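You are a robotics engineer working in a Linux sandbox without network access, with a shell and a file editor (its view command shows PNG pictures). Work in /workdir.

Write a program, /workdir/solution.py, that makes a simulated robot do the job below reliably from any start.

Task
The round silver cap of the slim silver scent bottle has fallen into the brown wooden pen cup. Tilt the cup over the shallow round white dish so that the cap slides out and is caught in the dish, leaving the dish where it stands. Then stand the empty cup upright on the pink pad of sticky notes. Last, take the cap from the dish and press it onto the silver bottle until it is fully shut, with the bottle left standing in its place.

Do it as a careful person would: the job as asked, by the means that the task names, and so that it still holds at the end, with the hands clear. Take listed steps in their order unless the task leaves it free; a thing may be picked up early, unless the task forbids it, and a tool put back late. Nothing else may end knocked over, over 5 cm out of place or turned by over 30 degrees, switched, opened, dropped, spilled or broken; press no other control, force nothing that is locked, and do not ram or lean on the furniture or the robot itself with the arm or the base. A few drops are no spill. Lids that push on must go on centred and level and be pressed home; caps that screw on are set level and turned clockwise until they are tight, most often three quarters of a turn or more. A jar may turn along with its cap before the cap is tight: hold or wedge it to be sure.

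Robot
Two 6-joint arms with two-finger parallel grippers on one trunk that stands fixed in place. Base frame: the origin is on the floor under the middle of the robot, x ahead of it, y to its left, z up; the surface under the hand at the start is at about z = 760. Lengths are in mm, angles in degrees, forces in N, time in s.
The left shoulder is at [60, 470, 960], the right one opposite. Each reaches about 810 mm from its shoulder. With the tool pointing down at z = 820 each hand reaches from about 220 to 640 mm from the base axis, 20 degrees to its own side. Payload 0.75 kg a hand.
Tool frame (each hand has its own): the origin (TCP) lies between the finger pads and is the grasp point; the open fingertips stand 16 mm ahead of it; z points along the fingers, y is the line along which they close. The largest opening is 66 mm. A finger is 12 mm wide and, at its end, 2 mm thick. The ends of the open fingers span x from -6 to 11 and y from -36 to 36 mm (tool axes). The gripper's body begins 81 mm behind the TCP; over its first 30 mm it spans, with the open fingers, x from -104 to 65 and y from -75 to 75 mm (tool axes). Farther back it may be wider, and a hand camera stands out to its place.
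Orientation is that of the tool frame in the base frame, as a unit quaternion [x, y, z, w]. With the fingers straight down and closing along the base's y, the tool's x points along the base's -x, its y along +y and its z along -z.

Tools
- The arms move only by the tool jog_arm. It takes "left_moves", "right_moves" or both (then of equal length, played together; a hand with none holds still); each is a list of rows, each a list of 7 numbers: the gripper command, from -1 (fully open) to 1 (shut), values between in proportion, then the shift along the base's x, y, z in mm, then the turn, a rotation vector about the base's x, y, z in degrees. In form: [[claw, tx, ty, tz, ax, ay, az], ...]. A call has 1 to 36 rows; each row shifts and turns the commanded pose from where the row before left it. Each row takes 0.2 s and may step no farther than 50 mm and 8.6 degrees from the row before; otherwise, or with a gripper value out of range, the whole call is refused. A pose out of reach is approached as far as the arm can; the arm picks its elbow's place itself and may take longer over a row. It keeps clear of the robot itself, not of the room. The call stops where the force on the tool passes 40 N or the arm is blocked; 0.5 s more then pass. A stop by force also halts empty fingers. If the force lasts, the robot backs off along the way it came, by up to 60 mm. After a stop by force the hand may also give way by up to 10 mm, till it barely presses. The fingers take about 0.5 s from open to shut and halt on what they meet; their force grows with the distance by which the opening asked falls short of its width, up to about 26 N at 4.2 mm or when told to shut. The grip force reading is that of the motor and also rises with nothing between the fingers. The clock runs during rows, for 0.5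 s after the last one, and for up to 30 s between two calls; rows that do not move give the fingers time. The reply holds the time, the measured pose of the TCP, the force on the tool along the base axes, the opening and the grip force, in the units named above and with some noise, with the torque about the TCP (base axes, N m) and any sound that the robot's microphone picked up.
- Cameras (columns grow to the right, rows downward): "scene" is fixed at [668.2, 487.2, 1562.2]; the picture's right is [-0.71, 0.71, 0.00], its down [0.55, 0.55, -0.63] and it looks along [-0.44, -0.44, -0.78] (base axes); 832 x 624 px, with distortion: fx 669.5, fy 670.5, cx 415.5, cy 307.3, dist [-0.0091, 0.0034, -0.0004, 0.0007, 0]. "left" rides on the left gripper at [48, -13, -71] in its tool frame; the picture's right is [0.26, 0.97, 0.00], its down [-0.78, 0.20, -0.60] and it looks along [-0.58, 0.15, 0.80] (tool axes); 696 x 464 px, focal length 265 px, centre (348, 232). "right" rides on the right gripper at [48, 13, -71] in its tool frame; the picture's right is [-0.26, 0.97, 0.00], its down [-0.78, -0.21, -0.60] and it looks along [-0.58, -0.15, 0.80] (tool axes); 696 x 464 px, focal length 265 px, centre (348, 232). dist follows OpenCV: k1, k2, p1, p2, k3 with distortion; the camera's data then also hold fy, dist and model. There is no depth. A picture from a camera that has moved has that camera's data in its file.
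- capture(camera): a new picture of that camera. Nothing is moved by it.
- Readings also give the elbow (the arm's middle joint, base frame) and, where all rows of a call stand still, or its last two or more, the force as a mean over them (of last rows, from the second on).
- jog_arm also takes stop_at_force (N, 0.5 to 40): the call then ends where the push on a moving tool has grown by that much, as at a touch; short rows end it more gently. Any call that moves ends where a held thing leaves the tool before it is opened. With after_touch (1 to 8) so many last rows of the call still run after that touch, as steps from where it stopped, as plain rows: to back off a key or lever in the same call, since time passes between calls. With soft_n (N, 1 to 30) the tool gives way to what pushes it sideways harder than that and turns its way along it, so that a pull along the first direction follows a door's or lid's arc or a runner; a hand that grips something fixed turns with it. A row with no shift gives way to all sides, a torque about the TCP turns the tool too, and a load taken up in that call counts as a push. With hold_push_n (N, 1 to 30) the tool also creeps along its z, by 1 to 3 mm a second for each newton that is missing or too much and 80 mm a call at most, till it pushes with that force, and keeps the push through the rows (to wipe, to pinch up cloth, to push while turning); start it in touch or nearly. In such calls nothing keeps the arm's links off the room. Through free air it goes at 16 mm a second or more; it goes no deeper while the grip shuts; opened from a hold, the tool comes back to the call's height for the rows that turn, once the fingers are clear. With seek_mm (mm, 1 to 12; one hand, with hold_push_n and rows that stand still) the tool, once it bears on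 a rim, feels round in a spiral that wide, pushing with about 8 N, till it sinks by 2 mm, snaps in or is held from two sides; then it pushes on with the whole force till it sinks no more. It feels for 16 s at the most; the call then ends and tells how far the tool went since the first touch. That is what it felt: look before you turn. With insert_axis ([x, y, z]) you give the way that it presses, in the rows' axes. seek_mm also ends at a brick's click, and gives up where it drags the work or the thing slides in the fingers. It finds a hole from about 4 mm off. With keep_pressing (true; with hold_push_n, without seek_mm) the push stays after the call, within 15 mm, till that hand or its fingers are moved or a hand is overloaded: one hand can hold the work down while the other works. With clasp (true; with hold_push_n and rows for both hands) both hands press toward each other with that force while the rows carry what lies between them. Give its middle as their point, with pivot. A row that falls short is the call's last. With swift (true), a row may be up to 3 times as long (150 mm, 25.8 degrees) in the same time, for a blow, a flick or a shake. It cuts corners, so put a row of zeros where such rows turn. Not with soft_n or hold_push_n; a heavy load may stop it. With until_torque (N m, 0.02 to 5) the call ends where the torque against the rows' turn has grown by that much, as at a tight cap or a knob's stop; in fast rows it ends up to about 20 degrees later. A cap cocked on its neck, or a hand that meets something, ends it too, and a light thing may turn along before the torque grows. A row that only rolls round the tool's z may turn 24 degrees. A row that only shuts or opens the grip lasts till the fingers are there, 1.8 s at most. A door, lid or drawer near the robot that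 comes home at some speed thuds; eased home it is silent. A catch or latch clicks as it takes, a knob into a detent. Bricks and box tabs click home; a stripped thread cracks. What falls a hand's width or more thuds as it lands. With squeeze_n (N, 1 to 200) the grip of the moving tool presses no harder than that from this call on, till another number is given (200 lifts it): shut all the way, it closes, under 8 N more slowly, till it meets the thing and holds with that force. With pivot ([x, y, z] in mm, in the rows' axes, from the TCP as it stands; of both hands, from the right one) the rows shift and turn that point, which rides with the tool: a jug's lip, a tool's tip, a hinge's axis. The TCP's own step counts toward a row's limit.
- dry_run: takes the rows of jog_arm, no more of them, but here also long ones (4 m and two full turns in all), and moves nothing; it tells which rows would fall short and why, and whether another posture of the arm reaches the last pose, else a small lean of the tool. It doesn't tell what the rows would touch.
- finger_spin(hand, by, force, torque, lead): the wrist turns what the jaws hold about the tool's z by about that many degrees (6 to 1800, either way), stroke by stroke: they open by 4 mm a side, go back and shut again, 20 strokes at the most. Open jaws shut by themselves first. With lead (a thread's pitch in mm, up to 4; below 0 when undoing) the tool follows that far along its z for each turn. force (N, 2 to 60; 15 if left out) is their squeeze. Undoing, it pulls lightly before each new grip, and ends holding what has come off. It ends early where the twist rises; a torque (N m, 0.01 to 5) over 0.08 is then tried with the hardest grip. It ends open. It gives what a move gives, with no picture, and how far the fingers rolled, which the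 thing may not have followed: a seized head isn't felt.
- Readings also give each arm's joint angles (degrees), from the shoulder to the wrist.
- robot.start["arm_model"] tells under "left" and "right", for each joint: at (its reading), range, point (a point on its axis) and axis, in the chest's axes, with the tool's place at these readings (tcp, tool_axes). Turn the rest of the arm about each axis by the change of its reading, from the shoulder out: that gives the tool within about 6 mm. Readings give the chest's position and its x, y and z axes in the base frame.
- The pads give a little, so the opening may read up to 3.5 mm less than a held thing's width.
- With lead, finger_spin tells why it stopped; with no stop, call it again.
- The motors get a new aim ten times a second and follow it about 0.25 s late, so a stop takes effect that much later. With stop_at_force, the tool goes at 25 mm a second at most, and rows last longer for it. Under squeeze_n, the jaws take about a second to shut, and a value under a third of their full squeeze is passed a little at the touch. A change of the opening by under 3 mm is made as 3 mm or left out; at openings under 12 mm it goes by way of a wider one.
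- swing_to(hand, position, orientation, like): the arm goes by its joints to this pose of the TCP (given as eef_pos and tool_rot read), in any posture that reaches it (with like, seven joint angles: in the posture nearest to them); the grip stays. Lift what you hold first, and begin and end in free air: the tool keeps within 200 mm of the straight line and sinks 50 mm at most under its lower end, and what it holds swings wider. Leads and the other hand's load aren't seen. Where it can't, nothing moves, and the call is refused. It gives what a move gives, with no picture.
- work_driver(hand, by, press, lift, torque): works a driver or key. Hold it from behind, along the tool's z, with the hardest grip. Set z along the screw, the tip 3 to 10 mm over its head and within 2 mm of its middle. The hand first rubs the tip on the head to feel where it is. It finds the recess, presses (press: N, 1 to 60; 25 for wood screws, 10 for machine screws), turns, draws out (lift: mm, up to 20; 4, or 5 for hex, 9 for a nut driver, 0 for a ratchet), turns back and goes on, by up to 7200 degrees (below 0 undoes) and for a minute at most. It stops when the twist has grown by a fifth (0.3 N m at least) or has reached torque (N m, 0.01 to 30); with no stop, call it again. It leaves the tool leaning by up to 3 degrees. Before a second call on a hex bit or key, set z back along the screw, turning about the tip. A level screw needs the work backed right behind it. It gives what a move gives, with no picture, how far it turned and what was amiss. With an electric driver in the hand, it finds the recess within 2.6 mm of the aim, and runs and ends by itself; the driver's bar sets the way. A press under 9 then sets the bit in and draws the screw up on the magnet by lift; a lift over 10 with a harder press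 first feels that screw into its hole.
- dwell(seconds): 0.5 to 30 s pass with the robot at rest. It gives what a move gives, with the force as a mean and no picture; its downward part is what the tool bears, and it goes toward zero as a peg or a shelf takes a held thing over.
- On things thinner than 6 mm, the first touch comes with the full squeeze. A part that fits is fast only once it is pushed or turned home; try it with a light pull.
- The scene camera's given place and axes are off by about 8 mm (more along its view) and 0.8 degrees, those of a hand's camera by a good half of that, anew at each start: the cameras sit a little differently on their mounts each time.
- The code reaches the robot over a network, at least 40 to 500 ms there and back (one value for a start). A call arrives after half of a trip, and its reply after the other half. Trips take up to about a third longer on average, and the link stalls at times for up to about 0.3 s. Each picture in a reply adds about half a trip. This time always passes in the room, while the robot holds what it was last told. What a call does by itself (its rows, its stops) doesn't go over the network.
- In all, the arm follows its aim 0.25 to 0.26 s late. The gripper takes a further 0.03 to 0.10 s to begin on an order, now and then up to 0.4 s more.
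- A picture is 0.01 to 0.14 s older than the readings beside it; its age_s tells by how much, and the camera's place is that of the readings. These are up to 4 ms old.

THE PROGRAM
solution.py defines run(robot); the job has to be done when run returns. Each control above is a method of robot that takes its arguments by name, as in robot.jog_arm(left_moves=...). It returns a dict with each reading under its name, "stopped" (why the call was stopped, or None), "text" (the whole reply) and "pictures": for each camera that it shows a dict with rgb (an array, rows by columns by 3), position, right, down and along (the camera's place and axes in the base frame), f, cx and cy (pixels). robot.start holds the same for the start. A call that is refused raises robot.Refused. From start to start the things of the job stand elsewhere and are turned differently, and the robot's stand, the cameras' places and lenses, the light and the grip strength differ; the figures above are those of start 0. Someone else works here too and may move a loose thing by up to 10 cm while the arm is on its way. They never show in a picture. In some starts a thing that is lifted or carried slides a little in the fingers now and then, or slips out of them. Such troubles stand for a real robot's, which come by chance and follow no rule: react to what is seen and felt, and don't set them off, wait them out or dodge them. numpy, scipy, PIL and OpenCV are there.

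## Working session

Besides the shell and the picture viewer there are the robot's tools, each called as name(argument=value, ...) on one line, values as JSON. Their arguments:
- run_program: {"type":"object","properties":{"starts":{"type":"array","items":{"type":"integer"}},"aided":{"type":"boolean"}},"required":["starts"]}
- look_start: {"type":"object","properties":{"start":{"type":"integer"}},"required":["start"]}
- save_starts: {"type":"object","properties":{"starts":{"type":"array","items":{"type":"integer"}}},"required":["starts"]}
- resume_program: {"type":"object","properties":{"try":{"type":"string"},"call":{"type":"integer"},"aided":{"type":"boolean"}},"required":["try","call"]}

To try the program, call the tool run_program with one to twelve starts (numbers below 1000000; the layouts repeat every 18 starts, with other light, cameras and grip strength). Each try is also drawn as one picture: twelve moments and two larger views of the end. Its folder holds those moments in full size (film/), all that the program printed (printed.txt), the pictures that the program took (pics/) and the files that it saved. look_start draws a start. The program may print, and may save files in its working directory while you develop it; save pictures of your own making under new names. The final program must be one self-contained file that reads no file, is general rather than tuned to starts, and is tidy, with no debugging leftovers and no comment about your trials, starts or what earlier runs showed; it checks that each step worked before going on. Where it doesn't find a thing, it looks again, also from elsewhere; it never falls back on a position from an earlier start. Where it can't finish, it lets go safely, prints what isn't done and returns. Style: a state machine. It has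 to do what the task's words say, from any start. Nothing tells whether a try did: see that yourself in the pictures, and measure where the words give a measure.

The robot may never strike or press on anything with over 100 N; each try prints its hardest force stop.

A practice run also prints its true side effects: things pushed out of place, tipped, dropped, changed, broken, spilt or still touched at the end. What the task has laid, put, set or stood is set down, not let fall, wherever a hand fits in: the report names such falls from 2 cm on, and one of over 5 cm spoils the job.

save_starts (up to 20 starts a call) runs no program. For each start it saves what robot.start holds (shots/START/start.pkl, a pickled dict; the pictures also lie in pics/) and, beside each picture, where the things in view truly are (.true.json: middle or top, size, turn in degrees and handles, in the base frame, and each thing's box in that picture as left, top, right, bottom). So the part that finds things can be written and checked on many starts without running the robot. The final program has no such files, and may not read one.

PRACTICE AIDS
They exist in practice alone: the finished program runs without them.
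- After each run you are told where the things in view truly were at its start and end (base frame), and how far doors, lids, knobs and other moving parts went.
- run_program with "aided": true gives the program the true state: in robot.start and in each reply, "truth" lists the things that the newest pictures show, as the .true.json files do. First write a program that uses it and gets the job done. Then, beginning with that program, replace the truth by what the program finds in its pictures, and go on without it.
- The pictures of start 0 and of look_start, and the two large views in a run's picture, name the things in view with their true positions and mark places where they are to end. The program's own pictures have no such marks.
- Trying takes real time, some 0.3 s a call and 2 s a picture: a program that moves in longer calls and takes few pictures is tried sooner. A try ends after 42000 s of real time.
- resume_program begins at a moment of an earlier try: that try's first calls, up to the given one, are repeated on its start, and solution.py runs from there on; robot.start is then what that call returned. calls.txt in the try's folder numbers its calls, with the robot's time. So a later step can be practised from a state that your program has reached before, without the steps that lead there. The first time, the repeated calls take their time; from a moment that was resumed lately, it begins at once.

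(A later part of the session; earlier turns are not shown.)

```bash
cd /workdir; cat src/j_job.py
```

```text
# ---------------------------------------------------------------- the job

PARKED = np.array([0.0, -35.0, 120.0, 0.0, 80.0, 0.0])
POURED = "tilting the cap out of the cup into the dish"
STOOD = "standing the cup on the pad"
SHUT = "pressing the cap home on the bottle"


class Job:
    """The state machine. Each state is a method that checks its own result and gives the next state.
    A state that raises Setback is followed by recover, which goes on from what is not yet done."""
    MOST_SETBACKS, MOST_VISITS = 14, 9
    AIM_SHIFTS = ((0, 0), (1.3, 0), (-1.3, 0), (0, 0), (0.5, 1.2), (0.5, -1.2), (2.8, 0), (-2.8, 0))

    def __init__(self, robot):
        self.rig = Rig(robot)
        self.layout = Layout(self.rig)
        self.arm = self.rig.arms[0]
        self.done, self.cap_is_out = set(), False
        self.plan = self.gauge = self.cap = self.cup_home = self.first_view = None
        self.aim_shifts = itertools.cycle(self.AIM_SHIFTS)
        self.visits, self.firm_presses = collections.Counter(), 0

    def run(self):
        state = self.begin
        while state:
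            name = state.__name__
            self.visits[name] += 1
            note("state", name)
            try:
                if self.visits[name] > (self.MOST_SETBACKS if name in ("recover", "survey") else self.MOST_VISITS):
                    print(f"Giving up: {name} has been tried too often.")
                    break
                state = state()
            except Setback as setback:
                print(f"Setback in {name}: {setback}.")
                state = self.recover
        self.let_go()
        for step in (POURED, STOOD, SHUT):
            print("Done:" if step in self.done else "Not done:", step)

    # -- moving about

    def room(self):
        return self.layout.room_for(self.arm)

    def travel(self, goal, steepest=180.0, arm=None):
        arm = arm or self.arm
        path = route(arm, self.layout.room_for(arm), arm.joints, goal, max(arm.opening, 20), arm.load, steepest)
        if path is None:
            raise Setback(f"the {arm.name} arm has no free way")
        arm.run(path)

    def park(self, arm):
        if np.abs(arm.joints - PARKED).max() > 7:
            self.travel(PARKED, 75, arm)

    def set_off(self, plan, otherwise, steepest=180.0):
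        """Takes up a plan and goes to where it begins, with the other arm out of the way."""
        if not plan:
            raise Setback(otherwise)
        note("plan", plan)
        self.plan, self.arm = plan, plan.arm
        self.park(self.rig.other(plan.arm))
        self.travel(plan.path[0], steepest)

    def either_arm(self, planner):
        """The better of the two arms' plans; the arm that is out already has a small advantage."""
        plans = [planner(arm, self.layout.room()) for arm in self.rig.arms]
        return max(filter(None, plans), key=lambda plan: plan.merit + 4 * (plan.arm is self.arm), default=None)

    def anything_moved(self):
        return bool(self.layout.recheck(self.layout.scene()))

    def pick_up(self, shape, held, lift):
        arm = self.arm
        arm.grip(0)
        if not 1.2 * shape.radius < arm.opening < 2.4 * shape.radius:
            raise Setback(f"the fingers missed the {NAMES[shape]}")
        arm.load = Load(shape, held)
        self.layout.places.pop(shape, None)
        arm.move(shifted(arm.tool, UP * lift), 8)
        follow_load(arm, arm.look())

    def set_down(self, support, place, target, opening):
        """Lowers the load and lets go of it. target gives the tool's pose for a place of the support."""
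        arm = self.arm
        for rise, doubt in ((20, 10), (8, 5), (3, 3), (-2, 3)):
            view = arm.look()
            follow_load(arm, view)
            if support:
                view.hide(carry(arm.tool, arm.load.points), 4)
                seen = track(view, support, place, doubt, 2)
                note(NAMES[support], seen)
                if seen.fit > GOOD_FIT[support] and seen.share > 0.15:
                    place = seen.frame
                elif rise == 20 and seen.share > 0.3:
                    raise Setback(f"the {NAMES[support]} is not where it was")
            arm.move(shifted(target(place), UP * rise), 5, within=2 if rise > 0 else None)
        thing, arm.load = arm.held, None
        arm.grip(opening)
        return thing, place

    # -- looking round

    def begin(self):
        for arm in self.rig.arms:
            arm.calibrate()
            arm.run(blend(arm.joints, PARKED, 4))
        return self.survey

    def survey(self):
        layout = self.layout
        view = layout.scene()
        self.first_view = self.first_view or view
        layout.recheck(view)
        wanted = [CUP, DISH, PAD, CAPPED if CAPPED in layout.places else BOTTLE]
        missing = [shape for shape in wanted if shape not in layout.places
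                   and not (self.arm.load and self.arm.load.shape is shape) and not layout.find(view, shape)]
        for y in (-80, 140, 360) if not self.arm.load else ():
            look = missing and self.either_arm(lambda arm, room: lookout(arm, room, np.array([470.0, y, TABLE])))
            if look:
                self.set_off(look, "")
                view = self.arm.look()
                missing = [shape for shape in missing if not layout.find(view, shape)]
        return self.next_step()

    def next_step(self):
        load = self.arm.load
        if load and load.shape is CUP:
            return self.reach_pad if self.cap_is_out else self.reach_dish
        if load:
            return self.reach_bottle
        if not self.cap_is_out or STOOD not in self.done:
            return self.reach_cup
        if SHUT in self.done:
            return self.finish
        return self.reach_top if CAPPED in self.layout.places else self.find_cap

    # -- the cup

    def reach_cup(self):
        layout = self.layout

        def planner(arm, room):
            rest = layout.room(without=CUP)
            grasp = best_of(cup_grasps(arm, room, layout[CUP]))
            load = grasp and Load(CUP, inverse(grasp.end) @ layout[CUP])
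            pour = grasp and cup_pour(arm, rest, load, layout[DISH])
            stand = pour and cup_stand(arm, rest, load, pad_top(layout[PAD]))
            if stand:
                grasp.merit += pour.merit + stand.merit
            return stand and grasp

        self.set_off(self.either_arm(planner), "no arm can take the cup, tilt it and set it down")
        self.arm.grip(66)
        return self.reach_cup if self.anything_moved() else self.take_cup

    def take_cup(self):
        arm, cup = self.arm, self.layout[CUP]
        held = inverse(self.plan.end) @ cup
        for step, doubt in ((1, 12), (2, 4), (3, 3), (3, 2)):
            seen = track(arm.look(), CUP, cup, doubt, 2.5)
            note("cup", seen, difference(cup, seen.frame))
            if seen.fit < GOOD_FIT[CUP]:
                del self.layout.places[CUP]
                raise Setback("the cup is not where it was")
            cup = seen.frame
            arm.move(cup_approach(cup @ inverse(held), cup[:3, 2])[step], 8, within=2)
        self.layout.measured(CUP, cup)
        self.cup_home = cup if cup[2, 2] > 0.9 else standing(cup)
        self.done.discard(STOOD)
        self.pick_up(CUP, held, 20)
        lean = turn_vector(align(arm.held[:3, 2], UP))
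        if size(lean) > 60:
            arm.move(shifted(turned(arm.tool, turn(lean - 50 * unit(lean)), arm.tool[:3, 3]), UP * 30), 8)
        return self.next_step()

    def reach_dish(self):
        arm = self.arm
        plan = cup_pour(arm, self.room(), arm.load, self.layout[DISH])
        if not plan:
            return self.put_cup_back
        self.set_off(plan, "", 75)
        planned = arm.held
        follow_load(arm, arm.look())
        slid = size(carry(arm.held, UP * CUP.height) - carry(planned, UP * CUP.height)) > 6
        return self.reach_dish if slid or self.anything_moved() else self.pour

    def pour(self):
        arm, path = self.arm, self.plan.path
        for tilt, posture in zip(POURING_TILTS[1:], path[1:]):
            arm.run(blend(arm.joints, posture, 2 if tilt <= 90 else 0.35))
            if tilt == 90:
                arm.settle(arm.forward(posture), 3)
            note("tilt", tilt)
        back = [raised(arm, posture, 25) for posture in path[::-1]]
        arm.run([step for a, b in zip([arm.joints, *back], back) for step in blend(a, b)])
        follow_load(arm, arm.look())
        return self.check_dish

    def check_dish(self):
        layout = self.layout
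        plan = cup_stand(self.arm, self.room(), self.arm.load, pad_top(layout[PAD]))
        for posture in [plan.path[0], PARKED] if plan else [PARKED]:
            self.travel(posture)
            view = layout.scene()
            if view.agreement(DISH, layout[DISH])[1] > 0.9:
                break
        layout.recheck(view)
        dish = track(view, DISH, layout[DISH], 5, 0.7).frame
        glitter = glitter_spot(view, dish, dish[:3, 3], 36)[1]
        note("glitter", glitter)
        if glitter > CAP_GLITTER:
            self.done.add(POURED)
        self.cap_is_out = POURED in self.done or self.visits["pour"] >= 3
        return self.next_step()

    def reach_pad(self):
        plan = cup_stand(self.arm, self.room(), self.arm.load, pad_top(self.layout[PAD]))
        self.set_off(plan, "the cup cannot be set on the pad")
        return self.reach_pad if self.anything_moved() else self.stand_cup

    def stand_cup(self):
        arm, plan, layout = self.arm, self.plan, self.layout
        cup, pad = self.set_down(PAD, layout[PAD], lambda pad: stood(arm.load, pad_top(pad), plan.heading, plan.lean), 66)
        arm.move(cup_approach(arm.tool)[0], 8)
        seen = track(arm.look(), CUP, pose(cup[:3, 3], align(cup[:3, 2], pad[:3, 2]) @ cup[:3, :3]), 5, 3)
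        place = carry(inverse(pad_top(pad)), seen.frame[:3, 3])
        note("stood", seen, place, angle_between(seen.frame[:3, 2], pad[:3, 2]))
        if seen.fit < GOOD_FIT[CUP]:
            raise Setback("the cup is not seen on the pad")
        layout.places[CUP] = pose(carry(pad_top(layout[PAD]), place * [1, 1, 0]), standing(seen.frame)[:3, :3])
        if np.abs(place[:2]).max() < 14 and angle_between(seen.frame[:3, 2], pad[:3, 2]) < 7:
            self.done.add(STOOD)
        return self.next_step()

    def put_cup_back(self):
        arm = self.arm
        self.set_off(cup_stand(arm, self.room(), arm.load, self.cup_home), "the cup cannot be put back")
        cup, _ = self.set_down(None, self.cup_home,
                               lambda foot: stood(arm.load, foot, self.plan.heading, self.plan.lean), 66)
        arm.move(cup_approach(arm.tool)[0], 8)
        self.layout.places[CUP] = standing(cup)
        return self.next_step()

    # -- the cap

    def look_for_cap(self, place):
        """Looks down on a place. Gives whether the cap lies there, and notes how."""
        layout = self.layout
        look = self.either_arm(lambda arm, room: overlook(arm, room, place))
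        if not look:
            return False
        self.set_off(look, "")
        view, dish = self.arm.look(), layout[DISH]
        if size(place[:2] - dish[:2, 3]) < 10:
            seen = track(view, DISH, dish, 10, 2)
            note("dish", seen)
            if seen.fit < GOOD_FIT[DISH]:
                raise Setback("the dish is not where it was")
            dish = pose(seen.frame[:3, 3], align(UP, seen.frame[:3, 2]))
            layout.measured(DISH, dish)
            place = dish[:3, 3]
        spot, glitter = glitter_spot(view, dish, place, 42)
        seen = glitter > CAP_GLITTER and search_cap(view, dish, spot)[0]
        note("cap", glitter, seen)
        if not seen or seen.merit < 1.0:
            return False
        level = pose(layout[DISH][:3, 3])
        self.cap = resting(level @ inverse(dish) @ seen.frame, level)
        return True

    def find_cap(self):
        if self.look_for_cap(self.layout[DISH][:3, 3]):
            self.done.add(POURED)
            return self.reach_cap
        return self.search_table

    def search_table(self):
        self.park(self.arm)
        if any(self.look_for_cap(place) for place in self.layout.strays(self.layout.scene(), self.first_view)):
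            return self.reach_cap
        if POURED in self.done:
            raise Setback("the cap is nowhere to be seen")
        self.cap_is_out = False
        return self.next_step()

    def reach_cap(self):
        layout = self.layout
        plan = self.either_arm(lambda arm, room: cap_plan(arm, room, self.cap, layout[BOTTLE]))
        handy = plan or handiness(self.rig.arms, layout.room(), layout[DISH])
        for least in (-0.5, -3.0, -6.0):
            plan = plan or self.either_arm(lambda arm, room: cap_turning(arm, room, self.cap, layout[DISH], handy, least))
        self.set_off(plan, "no hand can take the cap as it lies")
        self.arm.grip(plan.opening)
        return self.take_cap

    def take_cap(self):
        arm, cap = self.arm, self.cap
        held = inverse(self.plan.end) @ cap
        for step, doubt in ((1, 10), (2, 3), (3, 2), (4, 2)):
            view = arm.look()
            seen = track(view, CAP, cap, doubt, 3)
            note("cap", seen, cap_cover(view, seen.frame))
            if seen.fit + cap_cover(view, seen.frame) < 0.9:
                raise Setback("the cap is not where it was")
            cap = pose(seen.frame[:3, 3], align(cap[:3, 2], seen.frame[:3, 2]) @ cap[:3, :3])
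            arm.move(cap_approach(cap @ inverse(held))[step], 6, within=1.5 if step > 1 else 3)
        self.pick_up(CAP, held, 35)
        return self.reach_bottle if POURED in self.done else self.lay_cap

    def lay_cap(self):
        arm, dish = self.arm, self.layout[DISH]
        room, anyhow = self.layout.room(), dict.fromkeys(range(0, 360, 20), 0.0)
        plans = (cap_laying(arm, room, arm.load, dish, handy) for handy in (handiness(self.rig.arms, room, dish), anyhow))
        self.set_off(next(filter(None, plans), None), "the cap cannot be laid in the dish")
        self.set_down(DISH, dish, lambda dish: laid(arm.load, dish, self.plan.heading, self.plan.dip), 36)
        arm.move(cap_approach(arm.tool)[0], 8)
        return self.find_cap

    # -- the bottle

    def reach_bottle(self):
        arm, bottle = self.arm, self.layout[BOTTLE]
        plan = cap_fitting(arm, self.layout.room(), arm.load, bottle)
        if not plan:
            return self.lay_cap
        self.set_off(plan, "")
        self.gauge = Gauge(arm, bottle, plan.heading)
        if not self.gauge.measure(18):
            raise Setback("the bottle is not where it was")
        return self.post_watcher

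    def post_watcher(self):
        arm, watcher, bottle = self.arm, self.rig.other(self.arm), self.layout[BOTTLE]
        room = self.layout.room([ball for posture in self.plan.path[::2] for ball in arm.balls(posture)])
        post = watch_post(watcher, room, bottle, self.plan.heading + 8 * arm.sign)
        note("plan", post)
        if post:
            with contextlib.suppress(Setback):
                self.travel(post.path[0], arm=watcher)
                watcher.grip(66)
                self.gauge.post(watcher)
        return self.bring_cap_over

    def bring_cap_over(self):
        arm, gauge = self.arm, self.gauge
        arm.move(cap_descent(arm, arm.load, gauge.bottle, gauge.heading)[1], 8, within=4)
        if not gauge.measure(5):
            return self.reach_bottle
        return self.hook_cap

    def hook_cap(self):
        """Comes down in small steps, and stops before a rim that lands on the neck bears on it."""
        arm, gauge = self.arm, self.gauge
        shift = about_z(gauge.heading) @ [*next(self.aim_shifts), 0]
        for height in (28, 18):
            arm.move(shifted(gauge.target(height), shift), 6)
        looks, behind = [13, 8], 0.0
        for _ in range(40):
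            if looks and gauge.foot[2] < looks[0]:
                looks = [height for height in looks if height < gauge.foot[2]]
                gauge.measure(2)
            height = gauge.foot[2]
            if height < -5.5 or behind > 4.5:
                break
            here, below = (gauge.target(each)[:3, 3] + shift for each in (height, height - 1.5))
            note("trail", about_z(-gauge.heading)[:2] @ (arm.tool[:3, 3] - here), height, behind)
            arm.creep(below - here + (0.4 if height > 3 else 0.2) * (here - arm.tool[:3, 3]))
            behind = max(0.0, 0.9 * behind + 1.5 + gauge.foot[2] - height) * (height < 8)
        follow_load(arm, arm.look())
        note("hooked", gauge.foot, shift)
        if gauge.foot[2] < -3:
            return self.level_cap
        arm.move(shifted(arm.tool, arm.held[:3, 2] * 20), 5)
        gauge.measure(3)
        return self.hook_cap if arm.trace([gauge.target(28), gauge.target(-8, 0)], arm.joints) else self.reach_bottle

    def level_cap(self):
        """Turns the hooked cap upright about the neck inside it, and lets it drop on."""
        arm, hooked, pivot = self.arm, self.arm.tool, carry(self.arm.held, UP * 3)
        lean = turn_vector(align(arm.held[:3, 2], self.gauge.bottle[:3, 2]))
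        for share in (0.25, 0.5, 0.75, 1.0):
            arm.move(shifted(turned(hooked, turn(share * lean), pivot), -UP * 3 * share), 4, within=2.5)
            note("level", self.gauge.foot)
        arm.load = None
        self.layout.places[CAPPED] = self.layout.places.pop(BOTTLE)
        arm.grip(45)
        arm.move(cap_approach(arm.tool)[0], 8)
        self.park(self.rig.other(arm))
        return self.reach_top

    def reach_top(self):
        self.set_off(self.either_arm(lambda arm, room: cap_press(arm, room, self.layout[CAPPED])),
                     "no hand can press on the cap")
        self.arm.grip(0)
        return self.press_cap

    def press_cap(self):
        """Presses with the fingertips until the cap is heard to snap, and keeps them from pushing sideways."""
        arm, bottle, axes = self.arm, self.layout[CAPPED], self.plan.end[:3, :3]
        for height, doubt in ((22, 12), (12, 4), (6, 2)):
            view = arm.look()
            seen = track(view, CAPPED, bottle, doubt, 2, keep=8, pivot=UP * CAPPED.height)
            note("capped", seen, view.agreement(CAP, seen.frame @ pose(UP * SEAT)), cap_cover(view, seen.frame @ pose(UP * SEAT)))
            if seen.fit < GOOD_FIT[CAPPED]:
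                raise Setback("the cap is not seen on the bottle")
            bottle, cap = seen.frame, seen.frame @ pose(UP * SEAT)
            if view.agreement(CAP, cap)[0] + cap_cover(view, cap) < 0.5:
                self.layout.places[BOTTLE] = self.layout.places.pop(CAPPED)
                raise Setback("the cap is not on the bottle")
            arm.move(over_cap(bottle, axes, height), 5, within=2)
        touch = over_cap(bottle, axes, 0)[:3, 3]
        for _ in range(50):
            arm.creep((touch - arm.tool[:3, 3]) * [0.5, 0.5, 0] - UP * 2)
            note("push", arm.tool[:3, 3] - touch, arm.reading("force"))
            firm = arm.reading("force")[2] > 33 or size(arm.reading("force")) > 37
            if firm or self.rig.heard("snap") or arm.tool[2, 3] < touch[2] - 12:
                break
        self.firm_presses += firm and arm.tool[2, 3] < touch[2] + 5
        for _ in range(30):
            arm.creep((touch - arm.tool[:3, 3]) * [0.5, 0.5, 0] + UP * 4)
            note("lift", arm.tool[:3, 3] - touch, arm.reading("force"))
            if arm.tool[2, 3] > touch[2] + 4:
                break
        arm.move(over_cap(bottle, axes, 40), 8)
        if not self.rig.heard("snap") and self.firm_presses < 2:
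            return self.press_cap
        self.done.add(SHUT)
        return self.finish

    def finish(self):
        layout = self.layout
        for arm in self.rig.arms:
            self.park(arm)
        layout.recheck(layout.scene())
        if size(layout[CUP][:2, 3] - layout[PAD][:2, 3]) > 25:
            self.done.discard(STOOD)
            return self.next_step()
        return None

    # -- when something goes wrong

    def back_off(self, arm):
        """Frees a hand from whatever it is at."""
        if arm.load and arm.opening < arm.load.shape.radius:
            arm.load = None
        if arm.tool[2, 3] > TABLE + 200:
            return
        if arm.load:
            away = arm.held[:3, 2] if arm.held[2, 2] > 0.8 else UP
            arm.move(shifted(arm.tool, away * 30), 8)
        else:
            arm.grip(min(66, arm.opening + 14))
            arm.move(shifted(arm.tool, UP * 10 - arm.tool[:3, 2] * 60), 8)

    def recover(self):
        for arm in (self.arm, self.rig.other(self.arm)):
            with contextlib.suppress(Setback):
                self.back_off(arm)
        for arm in (self.rig.other(self.arm), self.arm):
            with contextlib.suppress(Setback):
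                self.park(arm)
        return self.survey

    def lower_anywhere(self):
        """Lowers the load where the cup first stood until it meets the table, and opens the hand."""
        arm = self.arm
        self.set_off(overlook(arm, self.room(), self.cup_home[:3, 3] + UP * 40), "there is no room to put it down")
        drop = carry(arm.tool, arm.load.points)[:, 2].min() - TABLE + 10
        arm.drive(arm.line(shifted(arm.tool, -UP * drop), 5), stop_at_force=8)
        arm.load = None
        arm.grip(66)

    def let_go(self):
        """Puts down whatever is still held, and takes both hands out of the way."""
        load = self.arm.load
        for way in (self.put_cup_back if load and load.shape is CUP else self.lay_cap, self.lower_anywhere):
            if self.arm.load:
                with contextlib.suppress(Setback):
                    way()
        self.recover()


def run(robot):
    Job(robot).run()
```

run_program(starts=[2,6,8,0], aided=true)

```text
start 2: the program ran to its end; ended at 670 s after 384 calls; force stops 5, the hardest at 40 N; side effects: chrome scent/cap tipped; wood cup tipped; picture: runs/036_start2/film.png
truly, at the start (base frame, mm): wooden pen cup middle [422.0, 152.0, 812.0], turned -168.0 degrees; trinket dish middle [495.0, 41.0, 772.0], turned -1.0 degrees; sticky notes middle [561.0, 240.0, 765.0], turned 5.0 degrees; silver scent bottle middle [429.0, -139.0, 819.0], turned -4.0 degrees; silver bottle cap middle [422.0, 152.0, 787.0], turned -168.0 degrees
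truly, at the end (base frame, mm): wooden pen cup middle [558.0, 231.0, 801.0], turned 142.0 degrees; trinket dish middle [487.0, 42.0, 772.0], turned 3.0 degrees; sticky notes middle [562.0, 240.0, 765.0], turned 6.0 degrees; silver scent bottle middle [429.0, -139.0, 819.0], turned -4.0 degrees; teaspoon middle [590.0, -420.0, 767.0], turned -78.0 degrees
truly, parts that move: dial turns from 0 (shut) to 355 (open) degrees: 0 at the start, 0 to 0 on the way, 0 at the end; kettle lid turns from 0 (shut) to 82 (open) degrees: -0 at the start, -0 to -0 on the way, -0 at the end; desk fan vanes turns from 0 (shut) to 180 (open) degrees: 0 at the start, 0 to 0 on the way, 0 at the end
Setback in take_cap: the cap is not where it was. Setback in take_cap: the cap is not where it was. Setback in hook_cap: the left arm was stopped (stopped in row 2 (left hand): the force on the tool passed its  Setback in hook_cap: the left arm was stopped (stopped in row 2 (left hand): the force on the tool passed its  Setback in reach_bottle: the left arm was stopped (stopped in row 8 (left hand): the force on the tool passed  Setback in hook_cap: the left arm was stopped (stopped in row 3 (left hand): the force on the tool passed its  Giving up: reach_bottle has been tried too often. ++Not done:

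start 6: the program ran to its end; ended at 233 s after 145 calls; force stops 0; side effects: none; picture: runs/036_start6/film.png
truly, at the start (base frame, mm): wooden pen cup middle [398.0, 193.0, 812.0], turned -29.0 degrees; trinket dish middle [425.0, 26.0, 772.0], turned 64.0 degrees; sticky notes middle [454.0, 423.0, 765.0], turned -52.0 degrees; silver scent bottle middle [404.0, -135.0, 819.0], turned -45.0 degrees; silver bottle cap middle [398.0, 193.0, 787.0], turned -29.0 degrees
truly, at the end (base frame, mm): wooden pen cup middle [464.0, 426.0, 822.0], turned 96.0 degrees; trinket dish middle [425.0, 26.0, 772.0], turned 64.0 degrees; sticky notes middle [454.0, 423.0, 765.0], turned -52.0 degrees; silver scent bottle middle [403.0, -136.0, 819.0], turned -45.0 degrees; silver bottle cap middle [403.0, -136.0, 886.0], turned -12.0 degrees
truly, parts that move: dial turns from 0 (shut) to 355 (open) degrees: 0 at the start, 0 to 0 on the way, 0 at the end; spray bottle trigger turns from 0 (shut) to 20 (open) degrees: -0 at the start, -0 to -0 on the way, -0 at the end; desk fan vanes turns from 0 (shut) to 180 (open) degrees: 0 at the start, 0 to 0 on the way, 0 at the end; kettle switch turns from 0 (shut) to 14 (open) degrees: 0 at the start, 0 to 0 on the way, 0 at the end
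+++

start 8: the program ran to its end; ended at 229 s after 159 calls; force stops 0; side effects: none; picture: runs/036_start8/film.png
truly, at the start (base frame, mm): wooden pen cup middle [608.0, 241.0, 812.0], turned 174.0 degrees; trinket dish middle [498.0, 70.0, 772.0], turned -82.0 degrees; sticky notes middle [496.0, 363.0, 765.0], turned -142.0 degrees; silver scent bottle middle [436.0, -60.0, 819.0], turned -161.0 degrees; silver bottle cap middle [608.0, 241.0, 787.0], turned 174.0 degrees
truly, at the end (base frame, mm): wooden pen cup middle [498.0, 362.0, 822.0], turned 168.0 degrees; trinket dish middle [498.0, 70.0, 772.0], turned -82.0 degrees; sticky notes middle [496.0, 363.0, 765.0], turned -142.0 degrees; silver scent bottle middle [436.0, -60.0, 819.0], turned -161.0 degrees
truly, parts that move: dial turns from 0 (shut) to 355 (open) degrees: 0 at the start, 0 to 0 on the way, 0 at the end
+++

start 0: the program ran to its end; ended at 253 s after 170 calls; force stops 0; side effects: none; picture: runs/036_start0/film.png
truly, at the start (base frame, mm): wooden pen cup middle [451.0, 201.0, 812.0], turned -167.0 degrees; trinket dish middle [405.0, 81.0, 772.0], turned 174.0 degrees; sticky notes middle [421.0, 358.0, 765.0], turned 78.0 degrees; silver scent bottle middle [357.0, -24.0, 819.0], turned -131.0 degrees; silver bottle cap middle [451.0, 201.0, 787.0], turned -167.0 degrees; mug middle [595.0, -280.0, 807.0], turned -80.0 degrees; mug middle [665.0, -180.0, 807.0], turned -125.0 degrees; creased handkerchief middle [668.0, 147.0, 777.0], its own corners [[526.0, 285.0, 778.0], [528.0, 26.0, 780.0], [793.0, 20.0, 777.0], [791.0, 279.0, 781.0]], 100% lying open; teaspoon middle [490.0, -320.0, 767.0], turned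 -78.0 degrees; table ironing board middle [665.0, 150.0, 768.0], turned -90.0 degrees
truly, at the end (base frame, mm): wooden pen cup middle [422.0, 358.0, 822.0], turned -91.0 degrees; trinket dish middle [405.0, 81.0, 772.0], turned 174.0 degrees; sticky notes middle [421.0, 358.0, 765.0], turned 78.0 degrees; silver scent bottle middle [357.0, -24.0, 819.0], turned -131.0 degrees; teaspoon middle [490.0, -320.0, 767.0], turned -78.0 degrees; lid middle [670.0, -460.0, 970.0], turned -90.0 degrees; spray bottle trigger middle [664.0, -574.0, 985.0], turned to -0.0 degrees (shut 0.0, open 20.0); sponge middle [540.0, -610.0, 776.0]; water bottle middle [670.0, -460.0, 866.0], turned -90.0 degrees
truly, parts that move: dial turns from 0 (shut) to 355 (open) degrees: 0 at the start, 0 to 0 on the way, 0 at the end; kettle switch turns from 0 (shut) to 14 (open) degrees: 0 at the start, 0 to 0 on the way, 0 at the end; kettle lid turns from 0 (shut) to 82 (open) degrees: -0 at the start, -0 to -0 on the way, -0 at the end; desk fan vanes turns from 0 (shut) to 180 (open) degrees: 0 at the start, 0 to 0 on the way, 0 at the end; spray bottle trigger turns from 0 (shut) to 20 (open) degrees: -0 at the start, -0 to -0 on the way, -0 at the end
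+++
```

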